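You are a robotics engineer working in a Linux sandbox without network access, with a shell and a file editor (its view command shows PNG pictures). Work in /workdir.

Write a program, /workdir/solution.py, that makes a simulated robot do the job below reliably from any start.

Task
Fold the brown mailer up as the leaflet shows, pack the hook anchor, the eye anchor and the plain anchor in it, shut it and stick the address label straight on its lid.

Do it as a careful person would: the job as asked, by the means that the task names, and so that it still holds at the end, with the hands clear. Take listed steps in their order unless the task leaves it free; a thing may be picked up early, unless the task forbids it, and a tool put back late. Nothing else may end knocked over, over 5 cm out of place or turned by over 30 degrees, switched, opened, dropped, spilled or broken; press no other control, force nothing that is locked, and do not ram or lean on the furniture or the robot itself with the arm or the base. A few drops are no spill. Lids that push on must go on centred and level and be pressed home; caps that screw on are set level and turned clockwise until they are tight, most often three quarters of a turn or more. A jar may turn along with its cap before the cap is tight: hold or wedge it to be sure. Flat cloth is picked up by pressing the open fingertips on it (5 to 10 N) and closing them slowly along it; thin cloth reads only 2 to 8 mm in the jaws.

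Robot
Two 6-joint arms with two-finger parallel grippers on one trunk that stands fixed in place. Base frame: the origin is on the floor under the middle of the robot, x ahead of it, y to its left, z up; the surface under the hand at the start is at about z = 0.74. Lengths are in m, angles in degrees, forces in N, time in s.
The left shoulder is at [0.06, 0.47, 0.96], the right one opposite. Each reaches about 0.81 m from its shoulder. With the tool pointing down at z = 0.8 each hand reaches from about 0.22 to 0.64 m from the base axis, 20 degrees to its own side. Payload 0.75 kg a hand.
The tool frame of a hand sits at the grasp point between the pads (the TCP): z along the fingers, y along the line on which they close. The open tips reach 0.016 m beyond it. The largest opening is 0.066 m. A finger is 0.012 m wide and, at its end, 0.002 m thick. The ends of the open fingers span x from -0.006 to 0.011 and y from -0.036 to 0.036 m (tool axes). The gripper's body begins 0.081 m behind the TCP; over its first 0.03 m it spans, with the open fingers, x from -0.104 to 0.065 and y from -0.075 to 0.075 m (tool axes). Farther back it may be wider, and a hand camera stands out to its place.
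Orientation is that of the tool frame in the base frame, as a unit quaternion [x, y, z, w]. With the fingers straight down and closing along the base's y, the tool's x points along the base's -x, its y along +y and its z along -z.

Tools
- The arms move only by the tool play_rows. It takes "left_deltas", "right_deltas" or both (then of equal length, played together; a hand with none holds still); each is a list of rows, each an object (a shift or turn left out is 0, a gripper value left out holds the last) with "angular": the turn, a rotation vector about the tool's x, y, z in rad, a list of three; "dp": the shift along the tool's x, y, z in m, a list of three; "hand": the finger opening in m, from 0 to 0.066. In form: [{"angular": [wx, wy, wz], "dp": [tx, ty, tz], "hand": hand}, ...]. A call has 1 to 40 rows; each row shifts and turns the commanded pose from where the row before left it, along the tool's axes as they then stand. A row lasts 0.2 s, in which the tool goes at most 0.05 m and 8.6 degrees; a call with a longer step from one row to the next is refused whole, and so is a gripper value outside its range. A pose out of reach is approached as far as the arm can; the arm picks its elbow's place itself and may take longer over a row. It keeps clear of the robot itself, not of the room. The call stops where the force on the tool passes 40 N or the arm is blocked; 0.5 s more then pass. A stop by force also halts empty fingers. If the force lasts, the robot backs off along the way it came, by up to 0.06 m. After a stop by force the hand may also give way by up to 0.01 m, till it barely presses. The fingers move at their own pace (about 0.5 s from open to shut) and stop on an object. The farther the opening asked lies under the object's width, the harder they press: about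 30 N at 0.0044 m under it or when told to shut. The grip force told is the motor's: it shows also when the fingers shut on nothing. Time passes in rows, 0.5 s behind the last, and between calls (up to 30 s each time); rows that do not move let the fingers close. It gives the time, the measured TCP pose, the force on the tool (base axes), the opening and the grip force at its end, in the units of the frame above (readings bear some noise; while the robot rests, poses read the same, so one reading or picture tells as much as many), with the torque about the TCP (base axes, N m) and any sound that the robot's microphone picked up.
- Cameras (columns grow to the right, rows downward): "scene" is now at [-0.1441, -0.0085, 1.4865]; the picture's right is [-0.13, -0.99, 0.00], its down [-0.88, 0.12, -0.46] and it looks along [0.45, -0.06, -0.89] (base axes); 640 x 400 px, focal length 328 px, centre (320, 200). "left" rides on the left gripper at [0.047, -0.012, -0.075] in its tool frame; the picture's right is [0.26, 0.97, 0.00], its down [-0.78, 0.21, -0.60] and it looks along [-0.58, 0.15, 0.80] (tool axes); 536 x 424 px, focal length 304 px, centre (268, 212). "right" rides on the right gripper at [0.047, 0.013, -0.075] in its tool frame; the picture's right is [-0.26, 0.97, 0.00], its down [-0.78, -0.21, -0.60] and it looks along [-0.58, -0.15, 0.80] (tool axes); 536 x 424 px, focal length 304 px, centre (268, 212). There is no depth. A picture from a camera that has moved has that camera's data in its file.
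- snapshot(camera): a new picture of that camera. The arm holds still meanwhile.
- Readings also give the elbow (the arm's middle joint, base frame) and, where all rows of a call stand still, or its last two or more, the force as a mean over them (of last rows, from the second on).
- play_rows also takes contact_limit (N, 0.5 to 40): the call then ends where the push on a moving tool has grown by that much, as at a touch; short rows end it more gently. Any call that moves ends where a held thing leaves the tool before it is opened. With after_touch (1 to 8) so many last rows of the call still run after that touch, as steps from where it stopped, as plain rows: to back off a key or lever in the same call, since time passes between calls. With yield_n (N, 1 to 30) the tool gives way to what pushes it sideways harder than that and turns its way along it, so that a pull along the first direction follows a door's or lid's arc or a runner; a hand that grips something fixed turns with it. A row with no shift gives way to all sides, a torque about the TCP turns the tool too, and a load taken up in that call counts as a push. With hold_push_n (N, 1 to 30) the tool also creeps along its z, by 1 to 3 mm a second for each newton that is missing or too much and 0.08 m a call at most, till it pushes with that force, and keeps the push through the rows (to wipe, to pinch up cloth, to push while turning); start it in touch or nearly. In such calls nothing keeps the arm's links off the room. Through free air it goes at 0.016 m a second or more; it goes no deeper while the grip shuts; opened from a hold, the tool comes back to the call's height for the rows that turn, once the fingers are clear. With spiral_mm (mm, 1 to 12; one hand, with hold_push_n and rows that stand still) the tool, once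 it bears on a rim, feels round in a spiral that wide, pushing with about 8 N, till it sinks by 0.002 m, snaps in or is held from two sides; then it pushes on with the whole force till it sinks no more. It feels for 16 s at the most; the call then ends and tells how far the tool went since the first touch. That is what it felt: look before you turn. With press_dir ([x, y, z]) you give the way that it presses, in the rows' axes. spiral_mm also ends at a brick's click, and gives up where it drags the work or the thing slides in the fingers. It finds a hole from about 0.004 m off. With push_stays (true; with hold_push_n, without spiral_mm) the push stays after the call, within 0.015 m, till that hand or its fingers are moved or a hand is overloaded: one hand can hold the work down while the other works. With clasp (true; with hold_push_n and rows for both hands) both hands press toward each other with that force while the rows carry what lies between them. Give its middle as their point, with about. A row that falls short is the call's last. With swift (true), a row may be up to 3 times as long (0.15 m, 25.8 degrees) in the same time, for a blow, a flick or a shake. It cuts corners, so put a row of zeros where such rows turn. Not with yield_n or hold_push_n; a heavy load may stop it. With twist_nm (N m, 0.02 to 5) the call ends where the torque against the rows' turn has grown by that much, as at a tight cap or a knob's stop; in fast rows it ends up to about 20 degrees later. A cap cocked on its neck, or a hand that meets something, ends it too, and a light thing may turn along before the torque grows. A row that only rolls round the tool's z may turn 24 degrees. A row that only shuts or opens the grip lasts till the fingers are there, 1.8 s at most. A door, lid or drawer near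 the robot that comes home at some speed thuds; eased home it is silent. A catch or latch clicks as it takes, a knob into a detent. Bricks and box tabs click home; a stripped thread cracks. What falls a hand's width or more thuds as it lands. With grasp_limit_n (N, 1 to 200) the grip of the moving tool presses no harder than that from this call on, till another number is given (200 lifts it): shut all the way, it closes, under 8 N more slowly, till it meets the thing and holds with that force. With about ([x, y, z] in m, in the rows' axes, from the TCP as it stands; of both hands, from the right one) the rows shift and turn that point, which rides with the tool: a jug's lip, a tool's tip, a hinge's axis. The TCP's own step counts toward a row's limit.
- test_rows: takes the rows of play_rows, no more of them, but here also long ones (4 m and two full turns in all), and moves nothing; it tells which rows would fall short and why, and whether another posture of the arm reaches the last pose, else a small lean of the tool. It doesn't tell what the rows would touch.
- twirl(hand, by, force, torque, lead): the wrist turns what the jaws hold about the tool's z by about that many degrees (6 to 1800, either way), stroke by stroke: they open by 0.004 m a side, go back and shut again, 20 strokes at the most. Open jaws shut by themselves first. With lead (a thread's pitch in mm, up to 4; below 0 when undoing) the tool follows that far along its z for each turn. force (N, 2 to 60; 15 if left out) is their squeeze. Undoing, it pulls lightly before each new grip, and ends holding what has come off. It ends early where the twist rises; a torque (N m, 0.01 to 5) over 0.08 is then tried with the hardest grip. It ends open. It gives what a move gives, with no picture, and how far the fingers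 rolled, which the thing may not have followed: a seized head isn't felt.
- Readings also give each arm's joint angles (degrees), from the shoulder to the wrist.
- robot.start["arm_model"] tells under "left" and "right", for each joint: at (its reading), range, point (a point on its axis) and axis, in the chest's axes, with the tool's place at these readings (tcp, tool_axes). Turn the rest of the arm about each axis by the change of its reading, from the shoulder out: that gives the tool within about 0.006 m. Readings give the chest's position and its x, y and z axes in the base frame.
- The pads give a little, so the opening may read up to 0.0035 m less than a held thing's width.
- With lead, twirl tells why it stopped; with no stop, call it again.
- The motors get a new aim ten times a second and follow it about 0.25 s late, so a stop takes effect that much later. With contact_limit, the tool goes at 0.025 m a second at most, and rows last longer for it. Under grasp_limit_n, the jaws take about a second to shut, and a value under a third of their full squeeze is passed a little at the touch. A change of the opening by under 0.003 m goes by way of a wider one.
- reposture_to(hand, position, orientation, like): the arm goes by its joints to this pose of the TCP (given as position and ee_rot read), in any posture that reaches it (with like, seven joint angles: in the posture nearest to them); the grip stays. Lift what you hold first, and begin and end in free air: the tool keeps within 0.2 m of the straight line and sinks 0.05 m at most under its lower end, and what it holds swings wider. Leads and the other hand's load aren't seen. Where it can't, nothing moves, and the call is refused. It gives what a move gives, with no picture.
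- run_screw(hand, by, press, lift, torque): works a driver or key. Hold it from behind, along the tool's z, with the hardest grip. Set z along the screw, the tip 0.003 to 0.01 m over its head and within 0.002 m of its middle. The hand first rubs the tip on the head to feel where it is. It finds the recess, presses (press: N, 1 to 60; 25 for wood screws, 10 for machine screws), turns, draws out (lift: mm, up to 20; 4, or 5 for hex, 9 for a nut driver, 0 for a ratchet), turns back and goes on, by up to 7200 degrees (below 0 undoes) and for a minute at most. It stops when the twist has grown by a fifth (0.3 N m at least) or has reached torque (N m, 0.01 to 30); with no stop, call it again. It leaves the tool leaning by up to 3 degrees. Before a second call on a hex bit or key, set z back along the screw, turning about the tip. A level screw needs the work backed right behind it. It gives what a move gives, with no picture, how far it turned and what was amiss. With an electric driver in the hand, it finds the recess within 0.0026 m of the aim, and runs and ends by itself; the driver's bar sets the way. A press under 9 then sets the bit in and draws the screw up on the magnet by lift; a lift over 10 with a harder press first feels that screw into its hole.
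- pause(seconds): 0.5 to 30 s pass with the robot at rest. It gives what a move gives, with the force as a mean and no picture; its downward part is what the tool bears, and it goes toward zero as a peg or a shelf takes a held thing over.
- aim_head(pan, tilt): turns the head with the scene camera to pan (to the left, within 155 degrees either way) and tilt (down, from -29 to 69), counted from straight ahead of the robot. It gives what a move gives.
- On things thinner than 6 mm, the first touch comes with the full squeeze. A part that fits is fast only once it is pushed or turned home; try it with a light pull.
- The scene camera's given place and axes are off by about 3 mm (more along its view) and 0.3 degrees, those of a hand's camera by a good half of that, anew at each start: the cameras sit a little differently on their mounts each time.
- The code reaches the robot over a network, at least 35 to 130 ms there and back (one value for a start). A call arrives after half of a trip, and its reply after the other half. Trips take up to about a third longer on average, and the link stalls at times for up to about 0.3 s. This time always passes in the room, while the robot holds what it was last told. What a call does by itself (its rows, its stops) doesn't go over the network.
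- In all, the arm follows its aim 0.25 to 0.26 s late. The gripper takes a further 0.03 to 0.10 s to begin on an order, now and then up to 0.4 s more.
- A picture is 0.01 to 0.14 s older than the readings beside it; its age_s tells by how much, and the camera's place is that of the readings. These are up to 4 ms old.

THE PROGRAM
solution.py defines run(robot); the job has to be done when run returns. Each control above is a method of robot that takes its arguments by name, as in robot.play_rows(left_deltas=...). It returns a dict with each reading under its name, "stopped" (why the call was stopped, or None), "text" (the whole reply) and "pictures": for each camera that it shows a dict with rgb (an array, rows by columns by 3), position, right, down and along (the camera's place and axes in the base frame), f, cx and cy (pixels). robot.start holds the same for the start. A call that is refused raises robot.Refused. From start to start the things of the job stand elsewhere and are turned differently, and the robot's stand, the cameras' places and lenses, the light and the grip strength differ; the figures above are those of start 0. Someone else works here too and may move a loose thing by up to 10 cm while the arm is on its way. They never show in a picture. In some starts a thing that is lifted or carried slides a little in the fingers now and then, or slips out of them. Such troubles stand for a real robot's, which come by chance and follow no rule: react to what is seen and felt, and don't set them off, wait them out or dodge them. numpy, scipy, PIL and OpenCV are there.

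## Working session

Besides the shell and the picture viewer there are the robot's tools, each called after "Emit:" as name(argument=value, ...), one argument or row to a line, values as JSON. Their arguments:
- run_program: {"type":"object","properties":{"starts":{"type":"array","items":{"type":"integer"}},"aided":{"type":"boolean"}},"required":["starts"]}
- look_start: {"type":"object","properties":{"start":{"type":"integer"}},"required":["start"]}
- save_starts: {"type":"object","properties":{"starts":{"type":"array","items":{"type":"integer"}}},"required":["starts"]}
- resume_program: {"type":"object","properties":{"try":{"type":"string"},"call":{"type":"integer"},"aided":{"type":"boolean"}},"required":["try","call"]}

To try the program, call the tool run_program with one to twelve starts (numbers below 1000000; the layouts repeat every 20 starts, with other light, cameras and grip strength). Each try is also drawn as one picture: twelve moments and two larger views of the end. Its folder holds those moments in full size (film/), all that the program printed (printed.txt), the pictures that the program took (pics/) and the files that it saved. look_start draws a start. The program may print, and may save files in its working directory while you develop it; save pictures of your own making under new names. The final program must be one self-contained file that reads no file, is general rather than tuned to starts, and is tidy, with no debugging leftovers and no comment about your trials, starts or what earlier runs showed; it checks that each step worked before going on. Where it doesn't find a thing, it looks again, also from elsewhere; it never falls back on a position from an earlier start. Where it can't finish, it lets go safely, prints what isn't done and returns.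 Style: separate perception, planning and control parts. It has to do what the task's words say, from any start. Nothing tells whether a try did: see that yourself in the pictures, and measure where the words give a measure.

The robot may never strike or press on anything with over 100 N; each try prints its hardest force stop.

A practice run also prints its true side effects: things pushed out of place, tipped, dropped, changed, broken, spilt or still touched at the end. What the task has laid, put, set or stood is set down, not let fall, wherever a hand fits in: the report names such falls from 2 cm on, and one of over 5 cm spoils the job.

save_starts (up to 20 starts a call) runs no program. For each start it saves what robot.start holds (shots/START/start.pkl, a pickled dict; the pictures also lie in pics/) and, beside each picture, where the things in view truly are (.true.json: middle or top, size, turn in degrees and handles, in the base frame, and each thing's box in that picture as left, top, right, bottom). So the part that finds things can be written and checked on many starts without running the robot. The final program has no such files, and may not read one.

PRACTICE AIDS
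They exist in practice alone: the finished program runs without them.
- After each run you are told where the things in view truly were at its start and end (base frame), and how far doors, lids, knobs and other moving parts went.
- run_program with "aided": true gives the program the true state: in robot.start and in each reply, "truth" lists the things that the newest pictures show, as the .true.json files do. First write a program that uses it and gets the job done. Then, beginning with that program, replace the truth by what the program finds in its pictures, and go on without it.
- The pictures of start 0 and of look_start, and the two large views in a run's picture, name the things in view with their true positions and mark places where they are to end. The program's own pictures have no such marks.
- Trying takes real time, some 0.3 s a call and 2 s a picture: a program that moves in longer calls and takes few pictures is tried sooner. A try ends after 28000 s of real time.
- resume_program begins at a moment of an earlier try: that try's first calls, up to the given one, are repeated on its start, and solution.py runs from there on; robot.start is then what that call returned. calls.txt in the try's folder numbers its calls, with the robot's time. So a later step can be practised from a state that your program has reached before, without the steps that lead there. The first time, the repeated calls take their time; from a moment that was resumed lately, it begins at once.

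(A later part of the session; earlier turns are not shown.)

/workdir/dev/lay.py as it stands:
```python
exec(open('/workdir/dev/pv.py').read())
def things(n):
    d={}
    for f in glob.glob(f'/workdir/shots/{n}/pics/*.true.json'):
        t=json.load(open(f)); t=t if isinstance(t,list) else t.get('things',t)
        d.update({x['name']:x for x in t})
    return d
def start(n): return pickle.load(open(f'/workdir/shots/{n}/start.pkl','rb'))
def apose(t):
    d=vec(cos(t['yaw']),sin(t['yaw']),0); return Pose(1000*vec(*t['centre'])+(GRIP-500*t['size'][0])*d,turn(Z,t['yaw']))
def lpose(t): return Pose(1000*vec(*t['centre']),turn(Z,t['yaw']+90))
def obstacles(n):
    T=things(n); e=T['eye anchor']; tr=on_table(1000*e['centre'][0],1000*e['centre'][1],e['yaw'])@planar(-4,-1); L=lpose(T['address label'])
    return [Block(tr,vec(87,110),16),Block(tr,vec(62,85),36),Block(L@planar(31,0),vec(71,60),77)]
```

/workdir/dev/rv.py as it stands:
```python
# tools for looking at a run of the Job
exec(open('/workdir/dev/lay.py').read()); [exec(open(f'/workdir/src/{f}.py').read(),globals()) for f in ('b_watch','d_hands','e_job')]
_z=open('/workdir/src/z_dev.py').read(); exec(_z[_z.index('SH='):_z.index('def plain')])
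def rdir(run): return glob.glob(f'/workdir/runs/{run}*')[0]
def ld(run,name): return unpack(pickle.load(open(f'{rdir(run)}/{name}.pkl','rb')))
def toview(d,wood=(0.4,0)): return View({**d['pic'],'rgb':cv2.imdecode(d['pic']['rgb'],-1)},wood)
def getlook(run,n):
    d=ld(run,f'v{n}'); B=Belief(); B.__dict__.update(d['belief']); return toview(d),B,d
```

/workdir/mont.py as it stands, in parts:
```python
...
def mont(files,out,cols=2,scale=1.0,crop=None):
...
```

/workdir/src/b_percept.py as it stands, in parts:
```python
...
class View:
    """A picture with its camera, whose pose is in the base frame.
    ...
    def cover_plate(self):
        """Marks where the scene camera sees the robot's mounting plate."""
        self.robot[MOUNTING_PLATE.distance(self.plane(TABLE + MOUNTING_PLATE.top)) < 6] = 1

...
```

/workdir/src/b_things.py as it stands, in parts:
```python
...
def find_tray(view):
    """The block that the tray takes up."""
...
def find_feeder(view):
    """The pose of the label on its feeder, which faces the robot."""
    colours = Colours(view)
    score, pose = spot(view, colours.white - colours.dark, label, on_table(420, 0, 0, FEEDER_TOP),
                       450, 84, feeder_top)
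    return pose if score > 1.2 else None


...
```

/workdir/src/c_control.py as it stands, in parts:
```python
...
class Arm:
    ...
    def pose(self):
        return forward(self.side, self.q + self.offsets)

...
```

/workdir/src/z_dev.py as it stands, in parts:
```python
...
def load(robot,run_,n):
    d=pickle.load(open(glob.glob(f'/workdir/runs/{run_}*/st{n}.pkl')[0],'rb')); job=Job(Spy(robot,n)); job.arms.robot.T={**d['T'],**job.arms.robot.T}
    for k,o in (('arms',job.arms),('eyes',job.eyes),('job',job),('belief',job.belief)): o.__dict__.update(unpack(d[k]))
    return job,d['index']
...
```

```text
truly, at the start (base frame, m): brown mailer middle [0.285, -0.124, 0.741], turned -71.0 degrees; hook anchor middle [0.452, -0.336, 0.755], turned -99.0 degrees; brown mailer inside top [0.289, -0.122, 0.743], turned -71.0 degrees; eye anchor middle [0.517, -0.345, 0.755], turned -99.0 degrees; plain anchor middle [0.585, -0.337, 0.756], turned -99.0 degrees; address label middle [0.383, 0.292, 0.815], turned -90.0 degrees; brown mailer left back ear middle [0.325, 0.017, 0.741], turned to 0.0 degrees (shut 90.0, open 0.0); brown mailer left lid wing middle [0.41, 0.035, 0.741], turned to 0.0 degrees (shut 90.0, open 0.0); brown mailer left outer wall middle [0.243, -0.003, 0.741], turned to -0.0 degrees (shut 90.0, open 0.0); brown mailer back wall middle [0.366, -0.095, 0.741], turned to -0.0 degrees (shut 90.0, open 0.0); brown mailer left wall top middle [0.232, 0.027, 0.741], turned to 0.0 degrees (shut 90.0, open 0.0); brown mailer lid middle [0.445, -0.068, 0.741], turned to -0.0 degrees (shut 90.0, open 0.0); brown mailer left inner wall middle [0.222, 0.057, 0.741], turned to 0.0 degrees (shut 90.0, open 0.0); brown mailer right inner wall middle [0.348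, -0.305, 0.741], turned to 0.0 degrees (shut 90.0, open 0.0); brown mailer tuck flap middle [0.521, -0.042, 0.741], turned to -0.0 degrees (shut 90.0, open 0.0); brown mailer right wall top middle [0.337, -0.275, 0.741], turned to 0.0 degrees (shut 90.0, open 0.0)
truly, at the end (base frame, m): address label middle [0.394, -0.047, 0.799], turned -94.0 degrees; label feeder middle [0.426, 0.292, 0.777], turned -90.0 degrees; teal t-shirt middle [0.527, 0.469, 0.777]; orange sample tray middle [0.515, -0.344, 0.748], turned -98.0 degrees; blue shorts middle [0.532, -0.559, 0.772]; brown mailer right wall top middle [0.397, -0.118, 0.8], turned to 86.2 degrees (shut 90.0, open 0.0); brown mailer right inner wall middle [0.397, -0.115, 0.771], turned to 93.0 degrees (shut 90.0, open 0.0); brown mailer left wall top middle [0.409, 0.072, 0.8], turned to 83.3 degrees (shut 90.0, open 0.0); brown mailer left inner wall middle [0.409, 0.068, 0.772], turned to 95.9 degrees (shut 90.0, open 0.0)
truly, parts that move: brown mailer left back ear turns from 90 (shut) to 0 (open) degrees: 0 at the start, -23.5 to 153.5 on the way, 89.5 at the end; brown mailer left lid wing turns from 90 (shut) to 0 (open) degrees: 0 at the start, 0 to 172 on the way, 98.3 at the end; brown mailer left outer wall turns from 90 (shut) to 0 (open) degrees: -0 at the start, -2.7 to 90.4 on the way, 89.6 at the end; brown mailer back wall turns from 90 (shut) to 0 (open) degrees: -0 at the start, -0.1 to 91.3 on the way, 91.3 at the end; brown mailer left wall top turns from 90 (shut) to 0 (open) degrees: 0 at the start, -0.1 to 83.3 on the way, 83.3 at the end; brown mailer lid turns from 90 (shut) to 0 (open) degrees: -0 at the start, -1.1 to 91.1 on the way, 91.1 at the end; brown mailer left inner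 wall turns from 90 (shut) to 0 (open) degrees: 0 at the start, 0 to 109.9 on the way, 95.9 at the end; brown mailer right inner wall turns from 90 (shut) to 0 (open) degrees: 0 at the start, 0 to 111.1 on the way, 93 at the end

start 504: the program ran to its end; ended at 660 s after 257 calls; force stops 1, the hardest at 40 N; side effects: none; picture: runs/073_start504/film.png
truly, at the start (base frame, m): brown mailer middle [0.264, -0.036, 0.741], turned -83.0 degrees; hook anchor middle [0.346, -0.369, 0.755], turned -90.0 degrees; brown mailer inside top [0.268, -0.036, 0.743], turned -83.0 degrees; eye anchor middle [0.411, -0.369, 0.755], turned -90.0 degrees; plain anchor middle [0.477, -0.35, 0.756], turned -90.0 degrees; address label middle [0.406, 0.279, 0.815], turned -88.0 degrees; brown mailer back wall middle [0.349, -0.025, 0.741], turned to -0.0 degrees (shut 90.0, open 0.0); brown mailer left outer wall middle [0.248, 0.09, 0.741], turned to -0.0 degrees (shut 90.0, open 0.0); brown mailer left back ear middle [0.332, 0.093, 0.741], turned to 0.0 degrees (shut 90.0, open 0.0); brown mailer left wall top middle [0.244, 0.122, 0.741], turned to 0.0 degrees (shut 90.0, open 0.0); brown mailer lid middle [0.432, -0.015, 0.741], turned to -0.0 degrees (shut 90.0, open 0.0); brown mailer right outer wall middle [0.28, -0.163, 0.741], turned to -0.0 degrees (shut 90.0, open 0.0); brown mailer right back ear middle [0.363, -0.144, 0.741], turned to 0.0 degrees (shut 90.0, open 0.0); brown mailer left lid wing middle [0.419, 0.093, 0.741], turned to 0.0 degrees (shut 90.0, open 0.0); orange sample tray middle [0.41, -0.365, 0.748], turned -90.0 degrees; brown mailer left inner wall middle [0.24, 0.154, 0.741], turned to 0.0 degrees (shut 90.0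, open 0.0)
truly, at the end (base frame, m): brown mailer middle [0.349, -0.005, 0.741], turned -83.0 degrees; hook anchor middle [0.346, -0.369, 0.755], turned -90.0 degrees; brown mailer inside top [0.353, -0.004, 0.743], turned -83.0 degrees; eye anchor middle [0.411, -0.369, 0.755], turned -90.0 degrees; plain anchor middle [0.477, -0.35, 0.756], turned -90.0 degrees; address label middle [0.409, 0.297, 0.815], turned -94.0 degrees; orange sample tray middle [0.41, -0.365, 0.748], turned -90.0 degrees; label feeder middle [0.452, 0.295, 0.777], turned -94.0 degrees; teal t-shirt middle [0.527, 0.469, 0.777]; blue shorts middle [0.532, -0.559, 0.772]; brown mailer left lid wing middle [0.403, 0.11, 0.855], turned to 0.6 degrees (shut 90.0, open 0.0); brown mailer left inner wall middle [0.326, 0.185, 0.743], turned to 0.6 degrees (shut 90.0, open 0.0); brown mailer right lid wing middle [0.426, -0.105, 0.855], turned to 6.1 degrees (shut 90.0, open 0.0); brown mailer right wall top middle [0.366, -0.157, 0.754], turned to 116.7 degrees (shut 90.0, open 0.0); brown mailer left wall top middle [0.33, 0.154, 0.742], turned to -0.0 degrees (shut 90.0, open 0.0); brown mailer left back ear middle [0.398, 0.121, 0.769], turned to -8.7 degrees (shut 90.0, open 0.0)
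truly, parts that move: brown mailer back wall turns from 90 (shut) to 0 (open) degrees: -0 at the start, -0.1 to 88.4 on the way, 83.6 at the end; brown mailer left outer wall turns from 90 (shut) to 0 (open) degrees: -0 at the start, -3 to 0.8 on the way, 0.7 at the end; brown mailer left back ear turns from 90 (shut) to 0 (open) degrees: 0 at the start, -23.2 to 1 on the way, -8.7 at the end; brown mailer left wall top turns from 90 (shut) to 0 (open) degrees: 0 at the start, -0.1 to 0.8 on the way, -0 at the end; brown mailer lid turns from 90 (shut) to 0 (open) degrees: -0 at the start, -0.2 to 1.5 on the way, 1.4 at the end; brown mailer right outer wall turns from 90 (shut) to 0 (open) degrees: -0 at the start, -0.2 to 89 on the way, 11.8 at the end; brown mailer right back ear turns from 90 (shut) to 0 (open) degrees: 0 at the start, -24.2 to 148.2 on the way, 90.9 at the end; brown mailer left lid wing turns from 90 (shut) to 0 (open) degrees: 0 at the start, 0 to 0.8 on the way, 0.6 at the end
Trying to roll the side on the right: the side did not lock.
Trying to roll the side on the right: a hand was stopped on its way.
Trying to roll the side on the right: the mailer does not look as expected.
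Trying to roll the side on the right: the mailer does not look as expected.
Not done: roll the side on the right; fold the ears in on the left; roll the side on the left; seat the sides; pack the hook anchor; pack the eye anchor; pack the plain anchor; bend the wings; bend the flap; square the wings; shut the lid; stick the label on; smooth the label; have the lid shut; have the label straight

start 505: the program ran to its end; ended at 1128 s after 432 calls; force stops 0; side effects: none; picture: runs/073_start505/film.png
truly, at the start (base frame, m): brown mailer middle [0.3, -0.077, 0.741], turned -81.0 degrees; hook anchor middle [0.305, -0.387, 0.755], turned -176.0 degrees; brown mailer inside top [0.304, -0.076, 0.743], turned -81.0 degrees; eye anchor middle [0.309, -0.452, 0.755], turned -176.0 degrees; plain anchor middle [0.333, -0.517, 0.756], turned -176.0 degrees; address label middle [0.382, 0.304, 0.815], turned -102.0 degrees; brown mailer left outer wall middle [0.279, 0.049, 0.741], turned to -0.0 degrees (shut 90.0, open 0.0); brown mailer front wall middle [0.216, -0.09, 0.741], turned to 0.0 degrees (shut 90.0, open 0.0); brown mailer left front ear middle [0.198, 0.028, 0.741], turned to -0.0 degrees (shut 90.0, open 0.0); brown mailer left wall top middle [0.274, 0.081, 0.741], turned to 0.0 degrees (shut 90.0, open 0.0); brown mailer back wall middle [0.384, -0.063, 0.741], turned to -0.0 degrees (shut 90.0, open 0.0); brown mailer left back ear middle [0.364, 0.055, 0.741], turned to 0.0 degrees (shut 90.0, open 0.0); brown mailer left inner wall middle [0.269, 0.113, 0.741], turned to 0.0 degrees (shut 90.0, open 0.0); brown mailer right outer wall middle [0.32, -0.203, 0.741], turned to -0.0 degrees (shut 90.0, open 0.0); brown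 mailer lid middle [0.467, -0.05, 0.741], turned to -0.0 degrees (shut 90.0, open 0.0); brown mailer left lid wing middle [0.451, 0.057, 0.741], turned to 0.0 degrees (shut 90.0, open 0.0)
truly, at the end (base frame, m): address label middle [0.387, -0.045, 0.799], turned -92.0 degrees; orange sample tray middle [0.313, -0.451, 0.748], turned -176.0 degrees; label feeder middle [0.424, 0.295, 0.777], turned -102.0 degrees; teal t-shirt middle [0.527, 0.469, 0.777]; blue shorts middle [0.532, -0.559, 0.772]; brown mailer right wall top middle [0.389, -0.121, 0.8], turned to 88.9 degrees (shut 90.0, open 0.0); brown mailer right outer wall middle [0.388, -0.124, 0.771], turned to 89.5 degrees (shut 90.0, open 0.0); brown mailer right inner wall middle [0.389, -0.117, 0.771], turned to 90.4 degrees (shut 90.0, open 0.0); brown mailer left wall top middle [0.392, 0.07, 0.8], turned to 87.6 degrees (shut 90.0, open 0.0); brown mailer left outer wall middle [0.392, 0.073, 0.771], turned to 89.5 degrees (shut 90.0, open 0.0); brown mailer left inner wall middle [0.392, 0.066, 0.771], turned to 91.6 degrees (shut 90.0, open 0.0)
truly, parts that move: brown mailer left outer wall turns from 90 (shut) to 0 (open) degrees: -0 at the start, -1.1 to 90.4 on the way, 89.5 at the end; brown mailer front wall turns from 90 (shut) to 0 (open) degrees: 0 at the start, 0 to 147.6 on the way, 86.3 at the end; brown mailer left front ear turns from 90 (shut) to 0 (open) degrees: -0 at the start, -30.9 to 147.3 on the way, 89.5 at the end; brown mailer left wall top turns from 90 (shut) to 0 (open) degrees: 0 at the start, -0.2 to 87.8 on the way, 87.6 at the end; brown mailer back wall turns from 90 (shut) to 0 (open) degrees: -0 at the start, -0.1 to 91.3 on the way, 91.3 at the end; brown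 mailer left back ear turns from 90 (shut) to 0 (open) degrees: 0 at the start, -21.3 to 154 on the way, 89.5 at the end; brown mailer left inner wall turns from 90 (shut) to 0 (open) degrees: 0 at the start, -0.1 to 109.7 on the way, 91.6 at the end; brown mailer right outer wall turns from 90 (shut) to 0 (open) degrees: -0 at the start, -0.2 to 90.4 on the way, 89.5 at the end

start 506: the program ran to its end; ended at 1068 s after 423 calls; force stops 0; side effects: none; picture: runs/073_start506/film.png
truly, at the start (base frame, m): brown mailer middle [0.348, 0.049, 0.741], turned -81.0 degrees; hook anchor middle [0.396, -0.319, 0.755], turned -90.0 degrees; brown mailer inside top [0.352, 0.05, 0.743], turned -81.0 degrees; eye anchor middle [0.461, -0.319, 0.755], turned -90.0 degrees; plain anchor middle [0.527, -0.3, 0.756], turned -90.0 degrees; address label middle [0.434, 0.255, 0.815], turned -65.0 degrees; orange sample tray middle [0.46, -0.315, 0.748], turned -90.0 degrees; brown mailer right inner wall middle [0.377, -0.14, 0.741], turned to 0.0 degrees (shut 90.0, open 0.0); brown mailer right wall top middle [0.373, -0.109, 0.741], turned to 0.0 degrees (shut 90.0, open 0.0); brown mailer right outer wall middle [0.368, -0.077, 0.741], turned to -0.0 degrees (shut 90.0, open 0.0); brown mailer right front ear middle [0.283, -0.082, 0.741], turned to -0.0 degrees (shut 90.0, open 0.0); brown mailer left outer wall middle [0.329, 0.175, 0.741], turned to -0.0 degrees (shut 90.0, open 0.0); brown mailer back wall middle [0.433, 0.062, 0.741], turned to -0.0 degrees (shut 90.0, open 0.0); brown mailer front wall middle [0.264, 0.036, 0.741], turned to 0.0 degrees (shut 90.0, open 0.0); brown mailer left back ear middle [0.413, 0.18, 0.741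], turned to 0.0 degrees (shut 90.0, open 0.0); brown mailer left front ear middle [0.247, 0.155, 0.741], turned to -0.0 degrees (shut 90.0, open 0.0)
truly, at the end (base frame, m): address label middle [0.402, -0.057, 0.799], turned -97.0 degrees; orange sample tray middle [0.457, -0.316, 0.748], turned -90.0 degrees; label feeder middle [0.473, 0.273, 0.777], turned -65.0 degrees; blue shorts middle [0.582, -0.509, 0.772]; teal t-shirt middle [0.577, 0.519, 0.777]; brown mailer right wall top middle [0.395, -0.133, 0.8], turned to 81.0 degrees (shut 90.0, open 0.0); brown mailer right outer wall middle [0.395, -0.136, 0.771], turned to 89.6 degrees (shut 90.0, open 0.0); brown mailer right inner wall middle [0.396, -0.129, 0.772], turned to 98.2 degrees (shut 90.0, open 0.0); brown mailer left wall top middle [0.414, 0.057, 0.8], turned to 85.3 degrees (shut 90.0, open 0.0); brown mailer lid middle [0.405, -0.038, 0.797], turned to 91.1 degrees (shut 90.0, open 0.0)
truly, parts that move: brown mailer right inner wall turns from 90 (shut) to 0 (open) degrees: 0 at the start, 0 to 109.5 on the way, 98.2 at the end; brown mailer right wall top turns from 90 (shut) to 0 (open) degrees: 0 at the start, 0 to 81.4 on the way, 81 at the end; brown mailer right outer wall turns from 90 (shut) to 0 (open) degrees: -0 at the start, -0.2 to 90.4 on the way, 89.6 at the end; brown mailer right front ear turns from 90 (shut) to 0 (open) degrees: -0 at the start, -23.2 to 145.5 on the way, 89.5 at the end; brown mailer left outer wall turns from 90 (shut) to 0 (open) degrees: -0 at the start, -0.7 to 90.4 on the way, 89.5 at the end; brown mailer back wall turns from 90 (shut) to 0 (open) degrees: -0 at the start, -0 to 91.3 on the way, 91.3 at the end; brown mailer front wall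 turns from 90 (shut) to 0 (open) degrees: 0 at the start, 0 to 146.1 on the way, 85.3 at the end; brown mailer left back ear turns from 90 (shut) to 0 (open) degrees: 0 at the start, -18.2 to 152.3 on the way, 89.5 at the end

start 507: the program ran to its end; ended at 1038 s after 426 calls; force stops 0; side effects: none; picture: runs/073_start507/film.png
truly, at the start (base frame, m): brown mailer middle [0.323, -0.001, 0.741], turned -104.0 degrees; hook anchor middle [0.396, -0.319, 0.755], turned -90.0 degrees; brown mailer inside top [0.327, -0.002, 0.743], turned -104.0 degrees; eye anchor middle [0.461, -0.319, 0.755], turned -90.0 degrees; plain anchor middle [0.527, -0.3, 0.756], turned -90.0 degrees; address label middle [0.49, 0.299, 0.815], turned -118.0 degrees; brown mailer left outer wall middle [0.353, 0.123, 0.741], turned to -0.0 degrees (shut 90.0, open 0.0); brown mailer left wall top middle [0.361, 0.155, 0.741], turned to 0.0 degrees (shut 90.0, open 0.0); brown mailer left back ear middle [0.433, 0.096, 0.741], turned to 0.0 degrees (shut 90.0, open 0.0); brown mailer left front ear middle [0.269, 0.136, 0.741], turned to -0.0 degrees (shut 90.0, open 0.0); brown mailer back wall middle [0.406, -0.021, 0.741], turned to -0.0 degrees (shut 90.0, open 0.0); brown mailer left inner wall middle [0.368, 0.185, 0.741], turned to 0.0 degrees (shut 90.0, open 0.0); brown mailer front wall middle [0.24, 0.019, 0.741], turned to 0.0 degrees (shut 90.0, open 0.0); brown mailer left lid wing middle [0.514, 0.064, 0.741], turned to 0.0 degrees (shut 90.0, open 0.0); brown mailer lid middle [0.487, -0.041, 0.741], turned to -0.0 degrees (shut 90.0, open 0.0); brown mailer right outer wall middle [0.292, -0.125, 0.741], turned to -0.0 degrees (shut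 90.0, open 0.0)
truly, at the end (base frame, m): address label middle [0.393, -0.053, 0.799], turned -94.0 degrees; orange sample tray middle [0.458, -0.316, 0.748], turned -90.0 degrees; label feeder middle [0.528, 0.279, 0.777], turned -118.0 degrees; teal t-shirt middle [0.577, 0.519, 0.777]; blue shorts middle [0.582, -0.509, 0.772]; brown mailer right wall top middle [0.392, -0.127, 0.8], turned to 89.2 degrees (shut 90.0, open 0.0); brown mailer left wall top middle [0.407, 0.063, 0.8], turned to 80.6 degrees (shut 90.0, open 0.0); brown mailer left inner wall middle [0.407, 0.059, 0.772], turned to 98.6 degrees (shut 90.0, open 0.0)
truly, parts that move: brown mailer left outer wall turns from 90 (shut) to 0 (open) degrees: -0 at the start, -2.9 to 90.4 on the way, 89.6 at the end; brown mailer left wall top turns from 90 (shut) to 0 (open) degrees: 0 at the start, -0.2 to 80.6 on the way, 80.6 at the end; brown mailer left back ear turns from 90 (shut) to 0 (open) degrees: 0 at the start, -23.8 to 155.9 on the way, 89.5 at the end; brown mailer left front ear turns from 90 (shut) to 0 (open) degrees: -0 at the start, -28.4 to 146.6 on the way, 89.5 at the end; brown mailer back wall turns from 90 (shut) to 0 (open) degrees: -0 at the start, -0 to 91.3 on the way, 91.3 at the end; brown mailer left inner wall turns from 90 (shut) to 0 (open) degrees: 0 at the start, 0 to 109.7 on the way, 98.6 at the end; brown mailer front wall turns from 90 (shut) to 0 (open) degrees: 0 at the start, 0 to 147.1 on the way, 85.4 at the end; brown mailer left lid wing turns from 90 (shut) to 0 (open) degrees: 0 at the start, -0.2 to 172 on the way, 98.3 at the end

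start 508: the program ran to its end; ended at 1017 s after 407 calls; force stops 0; side effects: none; picture: runs/073_start508/film.png
truly, at the start (base frame, m): brown mailer middle [0.357, 0.003, 0.741], turned -96.0 degrees; hook anchor middle [0.396, -0.369, 0.755], turned -90.0 degrees; brown mailer inside top [0.361, 0.002, 0.743], turned -96.0 degrees; eye anchor middle [0.461, -0.369, 0.755], turned -90.0 degrees; plain anchor middle [0.527, -0.35, 0.756], turned -90.0 degrees; address label middle [0.437, 0.296, 0.815], turned -114.0 degrees; brown mailer right inner wall middle [0.337, -0.188, 0.741], turned to 0.0 degrees (shut 90.0, open 0.0); brown mailer right wall top middle [0.34, -0.156, 0.741], turned to 0.0 degrees (shut 90.0, open 0.0); orange sample tray middle [0.46, -0.365, 0.748], turned -90.0 degrees; brown mailer right outer wall middle [0.344, -0.124, 0.741], turned to -0.0 degrees (shut 90.0, open 0.0); brown mailer right back ear middle [0.428, -0.125, 0.741], turned to 0.0 degrees (shut 90.0, open 0.0); brown mailer front wall middle [0.272, 0.012, 0.741], turned to 0.0 degrees (shut 90.0, open 0.0); brown mailer right front ear middle [0.261, -0.108, 0.741], turned to -0.0 degrees (shut 90.0, open 0.0); brown mailer left front ear middle [0.286, 0.131, 0.741], turned to -0.0 degrees (shut 90.0, open 0.0); brown mailer right lid wing middle [0.515, -0.123, 0.741], turned to 0.0 degrees (shut 90.0, open 0.0); brown mailer left outer wall middle [0.371, 0.13, 0.741], turned to -0.0 degrees (shut 90.0, open 0.0)
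truly, at the end (base frame, m): address label middle [0.385, -0.041, 0.799], turned -90.0 degrees; orange sample tray middle [0.458, -0.366, 0.748], turned -90.0 degrees; label feeder middle [0.476, 0.278, 0.777], turned -114.0 degrees; teal t-shirt middle [0.577, 0.469, 0.777]; brown mailer right wall top middle [0.392, -0.116, 0.799], turned to 91.3 degrees (shut 90.0, open 0.0); blue shorts middle [0.582, -0.559, 0.772]; brown mailer left wall top middle [0.389, 0.075, 0.799], turned to 92.9 degrees (shut 90.0, open 0.0)
truly, parts that move: brown mailer right inner wall turns from 90 (shut) to 0 (open) degrees: 0 at the start, 0 to 111.5 on the way, 87.9 at the end; brown mailer right wall top turns from 90 (shut) to 0 (open) degrees: 0 at the start, 0 to 91.7 on the way, 91.3 at the end; brown mailer right outer wall turns from 90 (shut) to 0 (open) degrees: -0 at the start, -0.2 to 90.4 on the way, 89.5 at the end; brown mailer right back ear turns from 90 (shut) to 0 (open) degrees: 0 at the start, -23.6 to 151.8 on the way, 89.5 at the end; brown mailer front wall turns from 90 (shut) to 0 (open) degrees: 0 at the start, 0 to 147.2 on the way, 86 at the end; brown mailer right front ear turns from 90 (shut) to 0 (open) degrees: -0 at the start, -25.9 to 147.5 on the way, 89.5 at the end; brown mailer left front ear turns from 90 (shut) to 0 (open) degrees: -0 at the start, -28.9 to 143.2 on the way, 89.5 at the end; brown mailer right lid wing turns from 90 (shut) to 0 (open) degrees: 0 at the start, 0 to 172 on the way, 98.2 at the end

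start 509: the program ran to its end; ended at 1001 s after 410 calls; force stops 0; side effects: none; picture: runs/073_start509/film.png
truly, at the start (base frame, m): brown mailer middle [0.341, 0.05, 0.741], turned -73.0 degrees; hook anchor middle [0.396, -0.319, 0.755], turned -90.0 degrees; brown mailer inside top [0.345, 0.051, 0.743], turned -73.0 degrees; eye anchor middle [0.461, -0.319, 0.755], turned -90.0 degrees; plain anchor middle [0.527, -0.3, 0.756], turned -90.0 degrees; address label middle [0.469, 0.3, 0.815], turned -86.0 degrees; brown mailer back wall middle [0.423, 0.074, 0.741], turned to -0.0 degrees (shut 90.0, open 0.0); brown mailer left outer wall middle [0.305, 0.172, 0.741], turned to -0.0 degrees (shut 90.0, open 0.0); brown mailer front wall middle [0.259, 0.026, 0.741], turned to 0.0 degrees (shut 90.0, open 0.0); brown mailer left back ear middle [0.388, 0.189, 0.741], turned to 0.0 degrees (shut 90.0, open 0.0); brown mailer left wall top middle [0.295, 0.203, 0.741], turned to 0.0 degrees (shut 90.0, open 0.0); brown mailer left front ear middle [0.226, 0.141, 0.741], turned to -0.0 degrees (shut 90.0, open 0.0); orange sample tray middle [0.46, -0.315, 0.748], turned -90.0 degrees; brown mailer lid middle [0.503, 0.098, 0.741], turned to -0.0 degrees (shut 90.0, open 0.0); brown mailer left inner wall middle [0.286, 0.234, 0.741], turned to 0.0 degrees (shut 90.0, open 0.0); brown mailer right outer wall middle [0.377, -0.072, 0.741], turned to -0.0 degrees (shut 90.0, open 0.0)
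truly, at the end (base frame, m): address label middle [0.394, -0.042, 0.799], turned -93.0 degrees; orange sample tray middle [0.456, -0.316, 0.748], turned -90.0 degrees; label feeder middle [0.512, 0.303, 0.777], turned -86.0 degrees; blue shorts middle [0.582, -0.509, 0.772]; teal t-shirt middle [0.577, 0.519, 0.777]; brown mailer right wall top middle [0.392, -0.118, 0.8], turned to 83.1 degrees (shut 90.0, open 0.0); brown mailer right inner wall middle [0.392, -0.114, 0.772], turned to 96.1 degrees (shut 90.0, open 0.0); brown mailer left wall top middle [0.399, 0.072, 0.8], turned to 86.8 degrees (shut 90.0, open 0.0)
truly, parts that move: brown mailer back wall turns from 90 (shut) to 0 (open) degrees: -0 at the start, -0.1 to 91.3 on the way, 91.3 at the end; brown mailer left outer wall turns from 90 (shut) to 0 (open) degrees: -0 at the start, -1.7 to 90.4 on the way, 89.5 at the end; brown mailer front wall turns from 90 (shut) to 0 (open) degrees: 0 at the start, 0 to 147.4 on the way, 85.7 at the end; brown mailer left back ear turns from 90 (shut) to 0 (open) degrees: 0 at the start, -22.6 to 151.8 on the way, 89.5 at the end; brown mailer left wall top turns from 90 (shut) to 0 (open) degrees: 0 at the start, -0.3 to 86.9 on the way, 86.8 at the end; brown mailer left front ear turns from 90 (shut) to 0 (open) degrees: -0 at the start, -30.1 to 147.3 on the way, 89.5 at the end; brown mailer lid turns from 90 (shut) to 0 (open) degrees: -0 at the start, -1.1 to 91.1 on the way, 91.1 at the end; brown mailer left inner wall turns from 90 (shut) to 0 (open) degrees: 0 at the start, 0 to 110.2 on the way, 92.5 at the end

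start 510: the program ran to its end; ended at 1086 s after 445 calls; force stops 0; side effects: none; picture: runs/073_start510/film.png
truly, at the start (base frame, m): brown mailer middle [0.461, -0.001, 0.741], turned 125.0 degrees; hook anchor middle [0.344, -0.371, 0.755], turned -88.0 degrees; brown mailer inside top [0.458, -0.004, 0.743], turned 125.0 degrees; eye anchor middle [0.409, -0.369, 0.755], turned -88.0 degrees; plain anchor middle [0.475, -0.348, 0.756], turned -88.0 degrees; address label middle [0.428, 0.286, 0.815], turned -109.0 degrees; brown mailer left lid wing middle [0.383, -0.187, 0.741], turned to 0.0 degrees (shut 90.0, open 0.0); brown mailer right back ear middle [0.323, 0.049, 0.741], turned to 0.0 degrees (shut 90.0, open 0.0); brown mailer right outer wall middle [0.388, 0.103, 0.741], turned to -0.0 degrees (shut 90.0, open 0.0); brown mailer right wall top middle [0.37, 0.13, 0.741], turned to 0.0 degrees (shut 90.0, open 0.0); brown mailer tuck flap middle [0.256, -0.144, 0.741], turned to -0.0 degrees (shut 90.0, open 0.0); orange sample tray middle [0.409, -0.365, 0.748], turned -88.0 degrees; brown mailer right inner wall middle [0.352, 0.156, 0.741], turned to 0.0 degrees (shut 90.0, open 0.0); brown mailer lid middle [0.322, -0.098, 0.741], turned to -0.0 degrees (shut 90.0, open 0.0); brown mailer left back ear middle [0.46, -0.148, 0.741], turned to 0.0 degrees (shut 90.0, open 0.0); brown mailer right lid wing middle [0.259, -0.01, 0.741], turned to 0.0 degrees (shut 90.0, open 0.0)
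truly, at the end (base frame, m): address label middle [0.387, -0.041, 0.799], turned -92.0 degrees; orange sample tray middle [0.407, -0.366, 0.748], turned -88.0 degrees; teal t-shirt middle [0.527, 0.469, 0.777]; label feeder middle [0.468, 0.272, 0.777], turned -109.0 degrees; blue shorts middle [0.532, -0.559, 0.772]; brown mailer right wall top middle [0.389, -0.113, 0.8], turned to 84.7 degrees (shut 90.0, open 0.0); brown mailer left wall top middle [0.395, 0.077, 0.8], turned to 82.9 degrees (shut 90.0, open 0.0)
truly, parts that move: brown mailer left lid wing turns from 90 (shut) to 0 (open) degrees: 0 at the start, 0 to 172 on the way, 98.1 at the end; brown mailer right back ear turns from 90 (shut) to 0 (open) degrees: 0 at the start, -25.9 to 147.1 on the way, 89.5 at the end; brown mailer right outer wall turns from 90 (shut) to 0 (open) degrees: -0 at the start, -0.2 to 90.4 on the way, 89.5 at the end; brown mailer right wall top turns from 90 (shut) to 0 (open) degrees: 0 at the start, 0 to 84.7 on the way, 84.7 at the end; brown mailer tuck flap turns from 90 (shut) to 0 (open) degrees: -0 at the start, -0 to 115.8 on the way, 88.4 at the end; brown mailer right inner wall turns from 90 (shut) to 0 (open) degrees: 0 at the start, 0 to 110.3 on the way, 94.6 at the end; brown mailer lid turns from 90 (shut) to 0 (open) degrees: -0 at the start, -2.4 to 91.1 on the way, 91.1 at the end; brown mailer left back ear turns from 90 (shut) to 0 (open) degrees: 0 at the start, -24.1 to 151.7 on the way, 89.5 at the end

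start 511: the program ran to its end; ended at 1020 s after 417 calls; force stops 0; side effects: none; picture: runs/073_start511/film.png
truly, at the start (base frame, m): brown mailer middle [0.325, 0.035, 0.741], turned -82.0 degrees; hook anchor middle [0.396, -0.319, 0.755], turned -90.0 degrees; brown mailer inside top [0.329, 0.036, 0.743], turned -82.0 degrees; eye anchor middle [0.461, -0.319, 0.755], turned -90.0 degrees; plain anchor middle [0.527, -0.3, 0.756], turned -90.0 degrees; address label middle [0.494, 0.303, 0.815], turned -85.0 degrees; orange sample tray middle [0.46, -0.315, 0.748], turned -90.0 degrees; brown mailer left outer wall middle [0.307, 0.162, 0.741], turned to -0.0 degrees (shut 90.0, open 0.0); brown mailer right inner wall middle [0.352, -0.154, 0.741], turned to 0.0 degrees (shut 90.0, open 0.0); brown mailer left back ear middle [0.392, 0.166, 0.741], turned to 0.0 degrees (shut 90.0, open 0.0); brown mailer left wall top middle [0.303, 0.194, 0.741], turned to 0.0 degrees (shut 90.0, open 0.0); brown mailer back wall middle [0.41, 0.048, 0.741], turned to -0.0 degrees (shut 90.0, open 0.0); brown mailer left front ear middle [0.225, 0.142, 0.741], turned to -0.0 degrees (shut 90.0, open 0.0); brown mailer right wall top middle [0.348, -0.123, 0.741], turned to 0.0 degrees (shut 90.0, open 0.0); brown mailer left inner wall middle [0.298, 0.225, 0.741], turned to 0.0 degrees (shut 90.0, open 0.0); brown mailer front wall middle [0.241, 0.023, 0.741], turned to 0.0 degrees (shut 90.0, open 0.0)
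truly, at the end (base frame, m): address label middle [0.384, -0.046, 0.799], turned -89.0 degrees; orange sample tray middle [0.453, -0.316, 0.748], turned -89.0 degrees; label feeder middle [0.537, 0.307, 0.777], turned -85.0 degrees; blue shorts middle [0.582, -0.509, 0.772]; teal t-shirt middle [0.577, 0.519, 0.777]; brown mailer right wall top middle [0.389, -0.122, 0.8], turned to 87.2 degrees (shut 90.0, open 0.0); brown mailer left wall top middle [0.39, 0.068, 0.8], turned to 82.4 degrees (shut 90.0, open 0.0); brown mailer lid middle [0.39, -0.027, 0.797], turned to 91.1 degrees (shut 90.0, open 0.0)
truly, parts that move: brown mailer left outer wall turns from 90 (shut) to 0 (open) degrees: -0 at the start, -2.1 to 90.4 on the way, 89.6 at the end; brown mailer right inner wall turns from 90 (shut) to 0 (open) degrees: 0 at the start, 0 to 109.6 on the way, 92.1 at the end; brown mailer left back ear turns from 90 (shut) to 0 (open) degrees: 0 at the start, -21.3 to 151.1 on the way, 89.5 at the end; brown mailer left wall top turns from 90 (shut) to 0 (open) degrees: 0 at the start, -0.2 to 82.4 on the way, 82.4 at the end; brown mailer back wall turns from 90 (shut) to 0 (open) degrees: -0 at the start, -0.1 to 91.3 on the way, 91.3 at the end; brown mailer left front ear turns from 90 (shut) to 0 (open) degrees: -0 at the start, -27.9 to 153.2 on the way, 89.7 at the end; brown mailer right wall top turns from 90 (shut) to 0 (open) degrees: 0 at the start, 0 to 88.5 on the way, 87.2 at the end; brown mailer left inner wall turns from 90 (shut) to 0 (open) degrees: 0 at the start, 0 to 109.8 on the way, 96.8 at the end
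```

View /workdir/runs/073_start504/film.png

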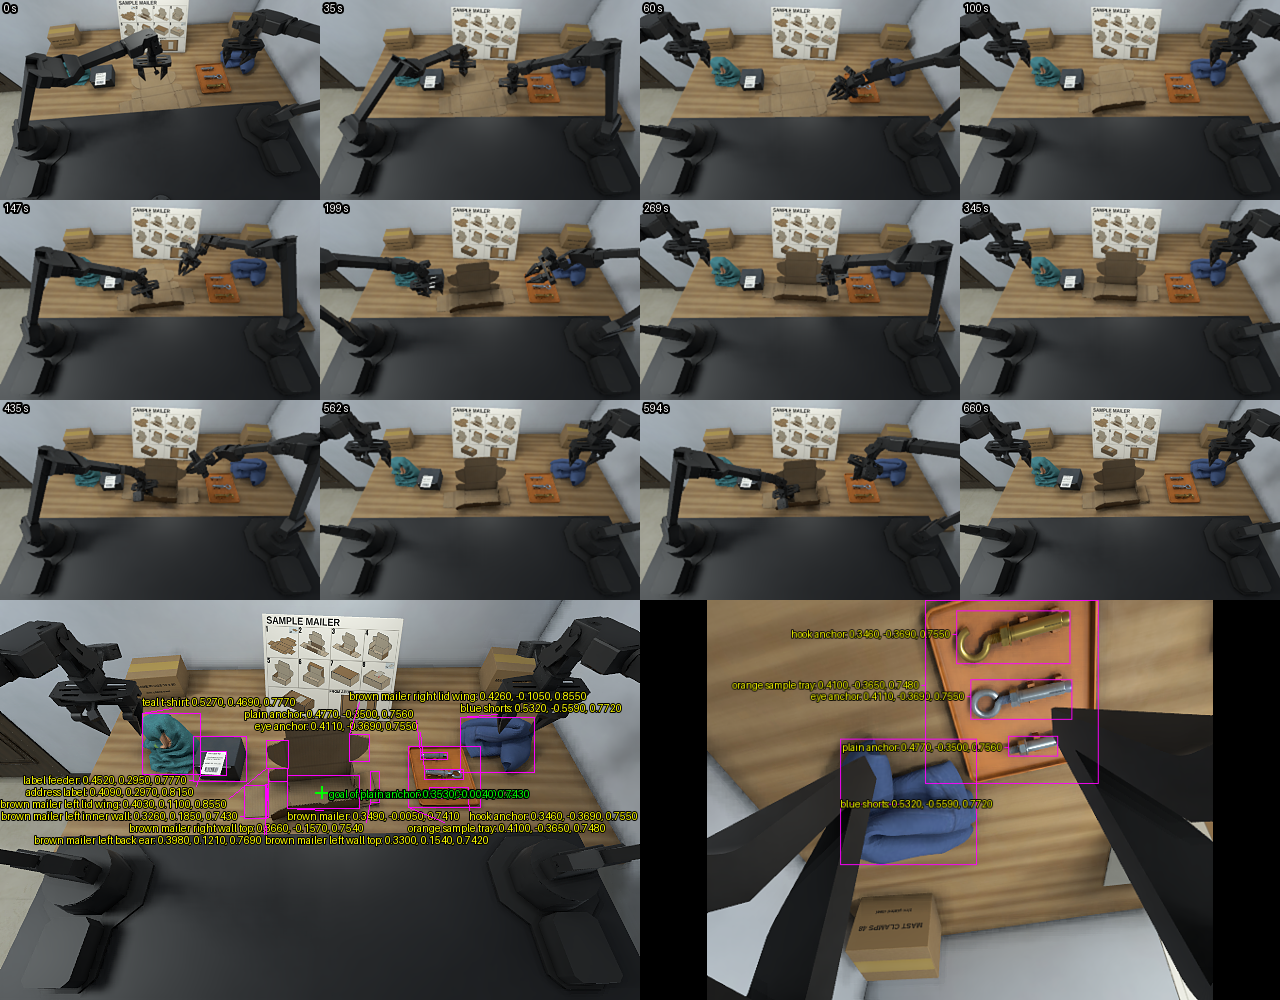

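```bash
cd /workdir; ls runs/073_start504 runs/073_start504/pics | tr '\n' ' '; sed -n '150,260p' runs/073_start504/calls.txt | cut -c1-110 | awk '{printf "%s | ", $0} NR%3==0{print ""}'; cat mont.py
```

```text
runs/073_start504: calls.txt film film.png pics printed.txt solution.py  runs/073_start504/pics: 000_left.json 000_left.png 000_right.json 000_right.png 000_scene.json 000_scene.png 003_scene.json 003_scene.png 006_left.json 006_left.png 007_right.json 007_right.png 009_left.json 009_left.png 010_right.json 010_right.png 013_left.json 013_left.png 014_right.json 014_right.png 016_scene.json 016_scene.png 019_left.json 019_left.png 020_right.json 020_right.png 027_scene.json 027_scene.png 029_right.json 029_right.png 035_right.json 035_right.png 039_left.json 039_left.png 044_right.json 044_right.png 056_right.json 056_right.png 059_scene.json 059_scene.png 061_right.json 061_right.png 067_right.json 067_right.png 070_right.json 070_right.png 076_right.json 076_right.png 082_left.json 082_left.png 087_right.json 087_right.png 102_right.json 102_right.png 107_scene.json 107_scene.png 111_left.json 111_left.png 112_right.json 112_right.png 120_scene.json 120_scene.png 123_right.json 123_right.png 129_right.json 129_right.png 132_left.json 132_left.png 139_right.json 139_right.png 146_right.json 146_right.png 153_right.json 153_right.png 161_scene.json 161_scene.png 164_left.json 164_left.png 165_right.json 165_right.png 173_scene.json 173_scene.png 176_left.json 176_left.png 177_right.json 177_right.png 185_scene.json 185_scene.png 188_left.json 188_left.png 197_right.json 197_right.png 206_right.json 206_right.png 211_right.json 211_right.png 222_scene.json 222_scene.png 225_left.json 225_left.png 226_right.json 226_right.png 241_scene.json 241_scene.png 244_left.json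 244_left.png 245_right.json 245_right.png 255_scene.json 255_scene.png 257_left.json 257_left.png 268_right.json 268_right.png 276_scene.json 276_scene.png 278_left.json 278_left.png 289_right.json 289_right.png 150 401.5 s play_rows | 151 404.6 s reposture_to | 152 410.9 s play_rows | 
153 410.9 s snapshot | 154 416.2 s reposture_to | 155 418.2 s play_rows | 
156 418.3 s snapshot | 157 419.6 s play_rows | 158 421.4 s play_rows | 
159 425.0 s reposture_to | 160 426.4 s play_rows | 161 435.1 s play_rows | 
162 436.7 s play_rows | 163 438.8 s play_rows | 164 438.9 s snapshot | 
165 440.2 s play_rows | 166 448.9 s play_rows | 167 450.7 s play_rows | 
168 452.9 s play_rows | 169 454.1 s play_rows | 170 457.9 s reposture_to | 
171 459.5 s play_rows | 172 459.6 s snapshot | 173 461.6 s play_rows | 
174 470.3 s play_rows | 175 475.4 s play_rows | 176 478.1 s play_rows | 
177 478.2 s snapshot | 178 479.3 s play_rows | 179 480.6 s play_rows | 
180 482.2 s play_rows | 181 483.2 s play_rows | 182 484.4 s play_rows | 
183 486.0 s play_rows | 184 487.9 s play_rows | 185 491.4 s reposture_to | 
186 494.9 s play_rows | 187 495.0 s snapshot | 188 498.8 s reposture_to | 
189 504.9 s play_rows | 190 505.0 s snapshot | 191 505.2 s snapshot | 
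192 506.5 s play_rows | 193 507.6 s play_rows | 194 510.6 s play_rows | 
195 511.9 s play_rows | 196 513.1 s play_rows | 197 514.8 s play_rows | 
198 516.0 s play_rows | 199 517.4 s play_rows | 200 519.1 s play_rows | 
201 520.7 s play_rows | 202 523.9 s reposture_to | 203 530.1 s play_rows | 
204 530.9 s reposture_to | 205 531.0 s snapshot | 206 535.9 s reposture_to | 
207 542.1 s play_rows | 208 542.2 s snapshot | 209 542.4 s snapshot | 
210 543.8 s play_rows | 211 544.6 s play_rows | 212 548.6 s play_rows | 
213 550.6 s play_rows | 214 552.2 s play_rows | 215 555.3 s reposture_to | 
216 561.6 s play_rows | 217 562.4 s reposture_to | 218 562.5 s snapshot | 
219 570.5 s play_rows | 220 570.6 s snapshot | 221 571.9 s play_rows | 
222 573.7 s play_rows | 223 577.3 s reposture_to | 224 578.7 s play_rows | 
225 587.4 s play_rows | 226 589.0 s play_rows | 227 590.6 s play_rows | 
228 594.1 s reposture_to | 229 595.7 s play_rows | 230 595.8 s snapshot | 
231 597.2 s play_rows | 232 598.4 s play_rows | 233 600.3 s play_rows | 
234 601.7 s play_rows | 235 602.9 s play_rows | 236 604.5 s play_rows | 
237 611.0 s play_rows | 238 611.0 s snapshot | 239 619.0 s play_rows | 
240 619.1 s snapshot | 241 621.0 s play_rows | 242 622.8 s play_rows | 
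243 626.6 s reposture_to | 244 628.0 s play_rows | 245 636.7 s play_rows | 
246 638.3 s play_rows | 247 639.9 s play_rows | 248 643.5 s reposture_to | 
249 645.1 s play_rows | 250 645.2 s snapshot | 251 646.5 s play_rows | 
252 648.0 s play_rows | 253 649.6 s play_rows | 254 651.0 s play_rows | 
255 652.2 s play_rows | 256 654.0 s play_rows | 257 660.0 s play_rows | 
import sys
from PIL import Image
def mont(files,out,cols=2,scale=1.0,crop=None):
    ims=[Image.open(f).convert('RGB') for f in files]
    if crop: ims=[i.crop(crop) for i in ims]
    ims=[i.resize((int(i.width*scale),int(i.height*scale)),Image.LANCZOS) for i in ims]
    w=max(i.width for i in ims);h=max(i.height for i in ims)
    rows=(len(ims)+cols-1)//cols
    M=Image.new('RGB',(w*cols,h*rows))
    for k,i in enumerate(ims): M.paste(i,((k%cols)*w,(k//cols)*h))
    M.save(out)
if __name__=='__main__':
    mont(sys.argv[4:],sys.argv[1],int(sys.argv[2]),float(sys.argv[3]))
```

```bash
cd /workdir; P=runs/073_start504/pics; python3 mont.py v/m.png 3 0.8 $P/153_right.png $P/177_right.png $P/188_left.png $P/197_right.png $P/206_right.png $P/211_right.png $P/226_right.png $P/268_right.png $P/289_right.png; sed -n '118,150p' runs/073_start504/calls.txt | cut -c1-110 | awk '{printf "%s | ", $0} NR%4==0{print ""}'
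```

```text
118 306.8 s snapshot | 119 308.6 s play_rows | 120 309.6 s play_rows | 121 314.9 s play_rows | 
122 327.5 s pause | 123 330.5 s play_rows | 124 330.6 s snapshot | 125 333.1 s play_rows | 
126 335.1 s play_rows | 127 338.6 s reposture_to | 128 339.8 s play_rows | 129 343.0 s reposture_to | 
130 344.9 s play_rows | 131 345.0 s snapshot | 132 350.8 s reposture_to | 133 357.0 s play_rows | 
134 357.1 s snapshot | 135 357.3 s snapshot | 136 358.7 s play_rows | 137 365.1 s play_rows | 
138 367.1 s play_rows | 139 368.5 s play_rows | 140 371.7 s reposture_to | 141 377.9 s play_rows | 
142 378.0 s snapshot | 143 384.2 s reposture_to | 144 390.4 s play_rows | 145 390.5 s snapshot | 
146 390.7 s snapshot | 147 392.0 s play_rows | 148 398.1 s play_rows | 149 400.1 s play_rows | 
150 401.5 s play_rows | 
```

View /workdir/v/m.png

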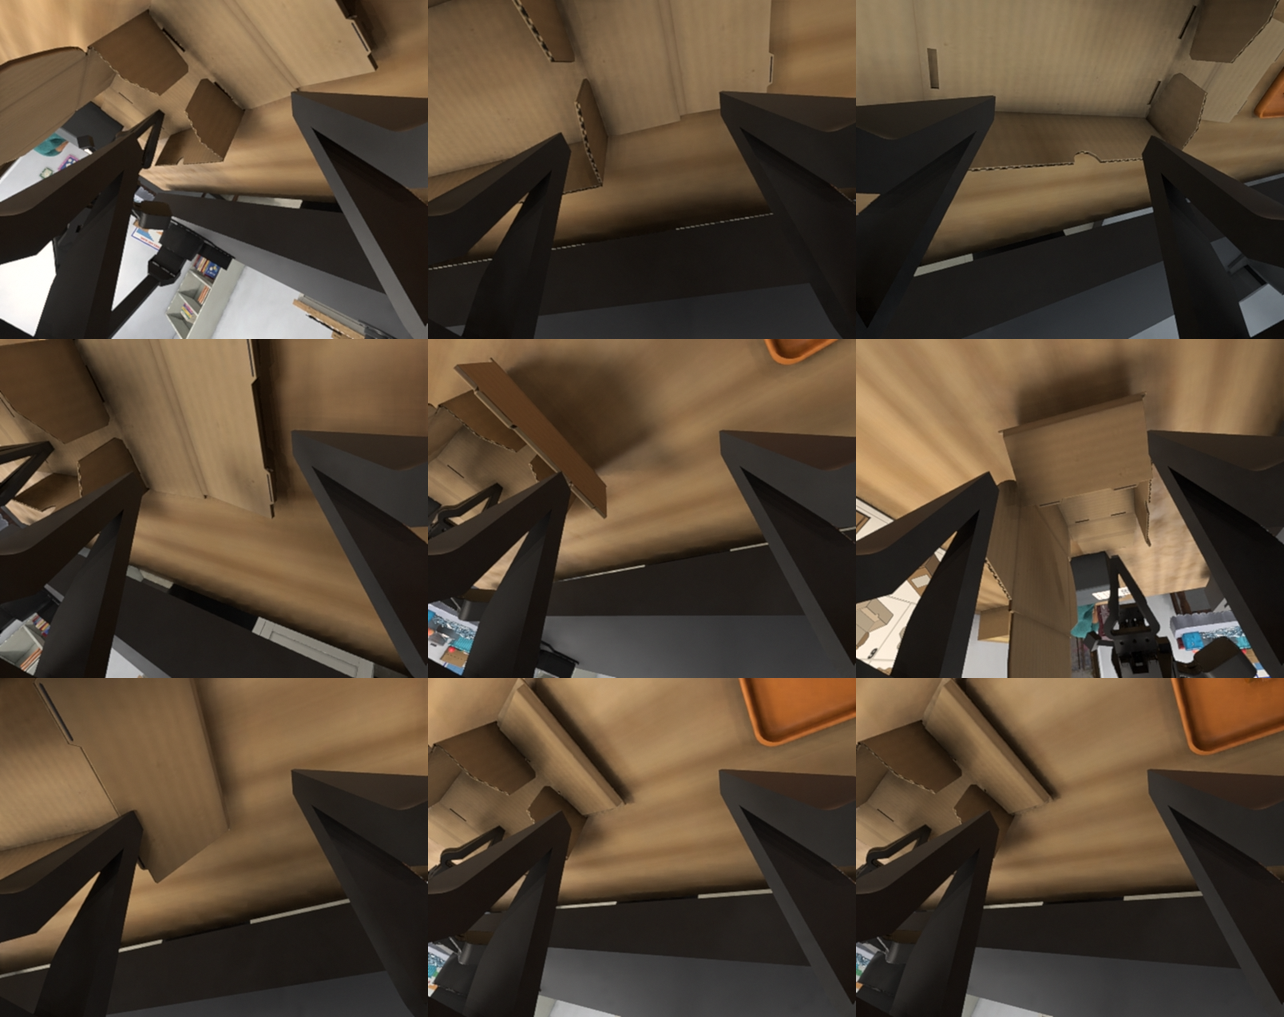

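```bash
cd /workdir; P=runs/073_start504/pics; python3 - <<'E'
exec(open('/workdir/dev/rv.py').read())
import json,sys
sys.path.insert(0,'/workdir')
from mont import mont
P='/workdir/runs/073_start504/pics'
fs=sorted(glob.glob(P+'/*_scene.png'))[1:]
mont(fs,'/workdir/v/m.png',3,1.3,(150,80,480,260))
wood=None
for f in fs:
    j=json.load(open(f[:-3]+'json')); pic={**j,'rgb':cv2.imread(f)[...,::-1]}
    if 'f' not in pic: print(j); break
    v=View(pic,wood); wood=v.wood; v.cover_plate(); fe=find_feeder(v); t=find_tray(v)
    print(f[-13:],fe and (fe.p.round(),round(fe.yaw)),t and (t.pose.p.round(),t.half.round()))
E
```

```text
003_scene.png (array([403., 278., 815.]), 2) (array([ 408., -365.,  740.]), array([ 88., 108.]))
016_scene.png (array([403., 278., 815.]), 2) (array([ 408., -365.,  740.]), array([108.,  88.]))
027_scene.png (array([403., 278., 815.]), 2) (array([ 410., -366.,  740.]), array([110.,  88.]))
059_scene.png (array([403., 278., 815.]), 2) (array([ 408., -365.,  740.]), array([ 88., 108.]))
107_scene.png (array([404., 278., 815.]), 2) (array([ 408., -365.,  740.]), array([ 88., 108.]))
120_scene.png (array([404., 278., 815.]), 2) (array([ 408., -365.,  740.]), array([ 88., 108.]))
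161_scene.png (array([404., 278., 815.]), 2) (array([ 408., -365.,  740.]), array([ 88., 108.]))
173_scene.png (array([404., 278., 815.]), 2) (array([ 410., -366.,  740.]), array([110.,  88.]))
185_scene.png (array([404., 278., 815.]), 2) (array([ 408., -365.,  740.]), array([ 88., 108.]))
222_scene.png (array([404., 278., 815.]), 2) (array([ 408., -365.,  740.]), array([ 88., 108.]))
241_scene.png (array([407., 296., 815.]), -4) (array([ 408., -365.,  740.]), array([ 88., 108.]))
255_scene.png (array([407., 296., 815.]), -4) (array([ 408., -365.,  740.]), array([ 88., 108.]))
276_scene.png (array([407., 296., 815.]), -4) (array([ 408., -365.,  740.]), array([ 88., 108.]))
```

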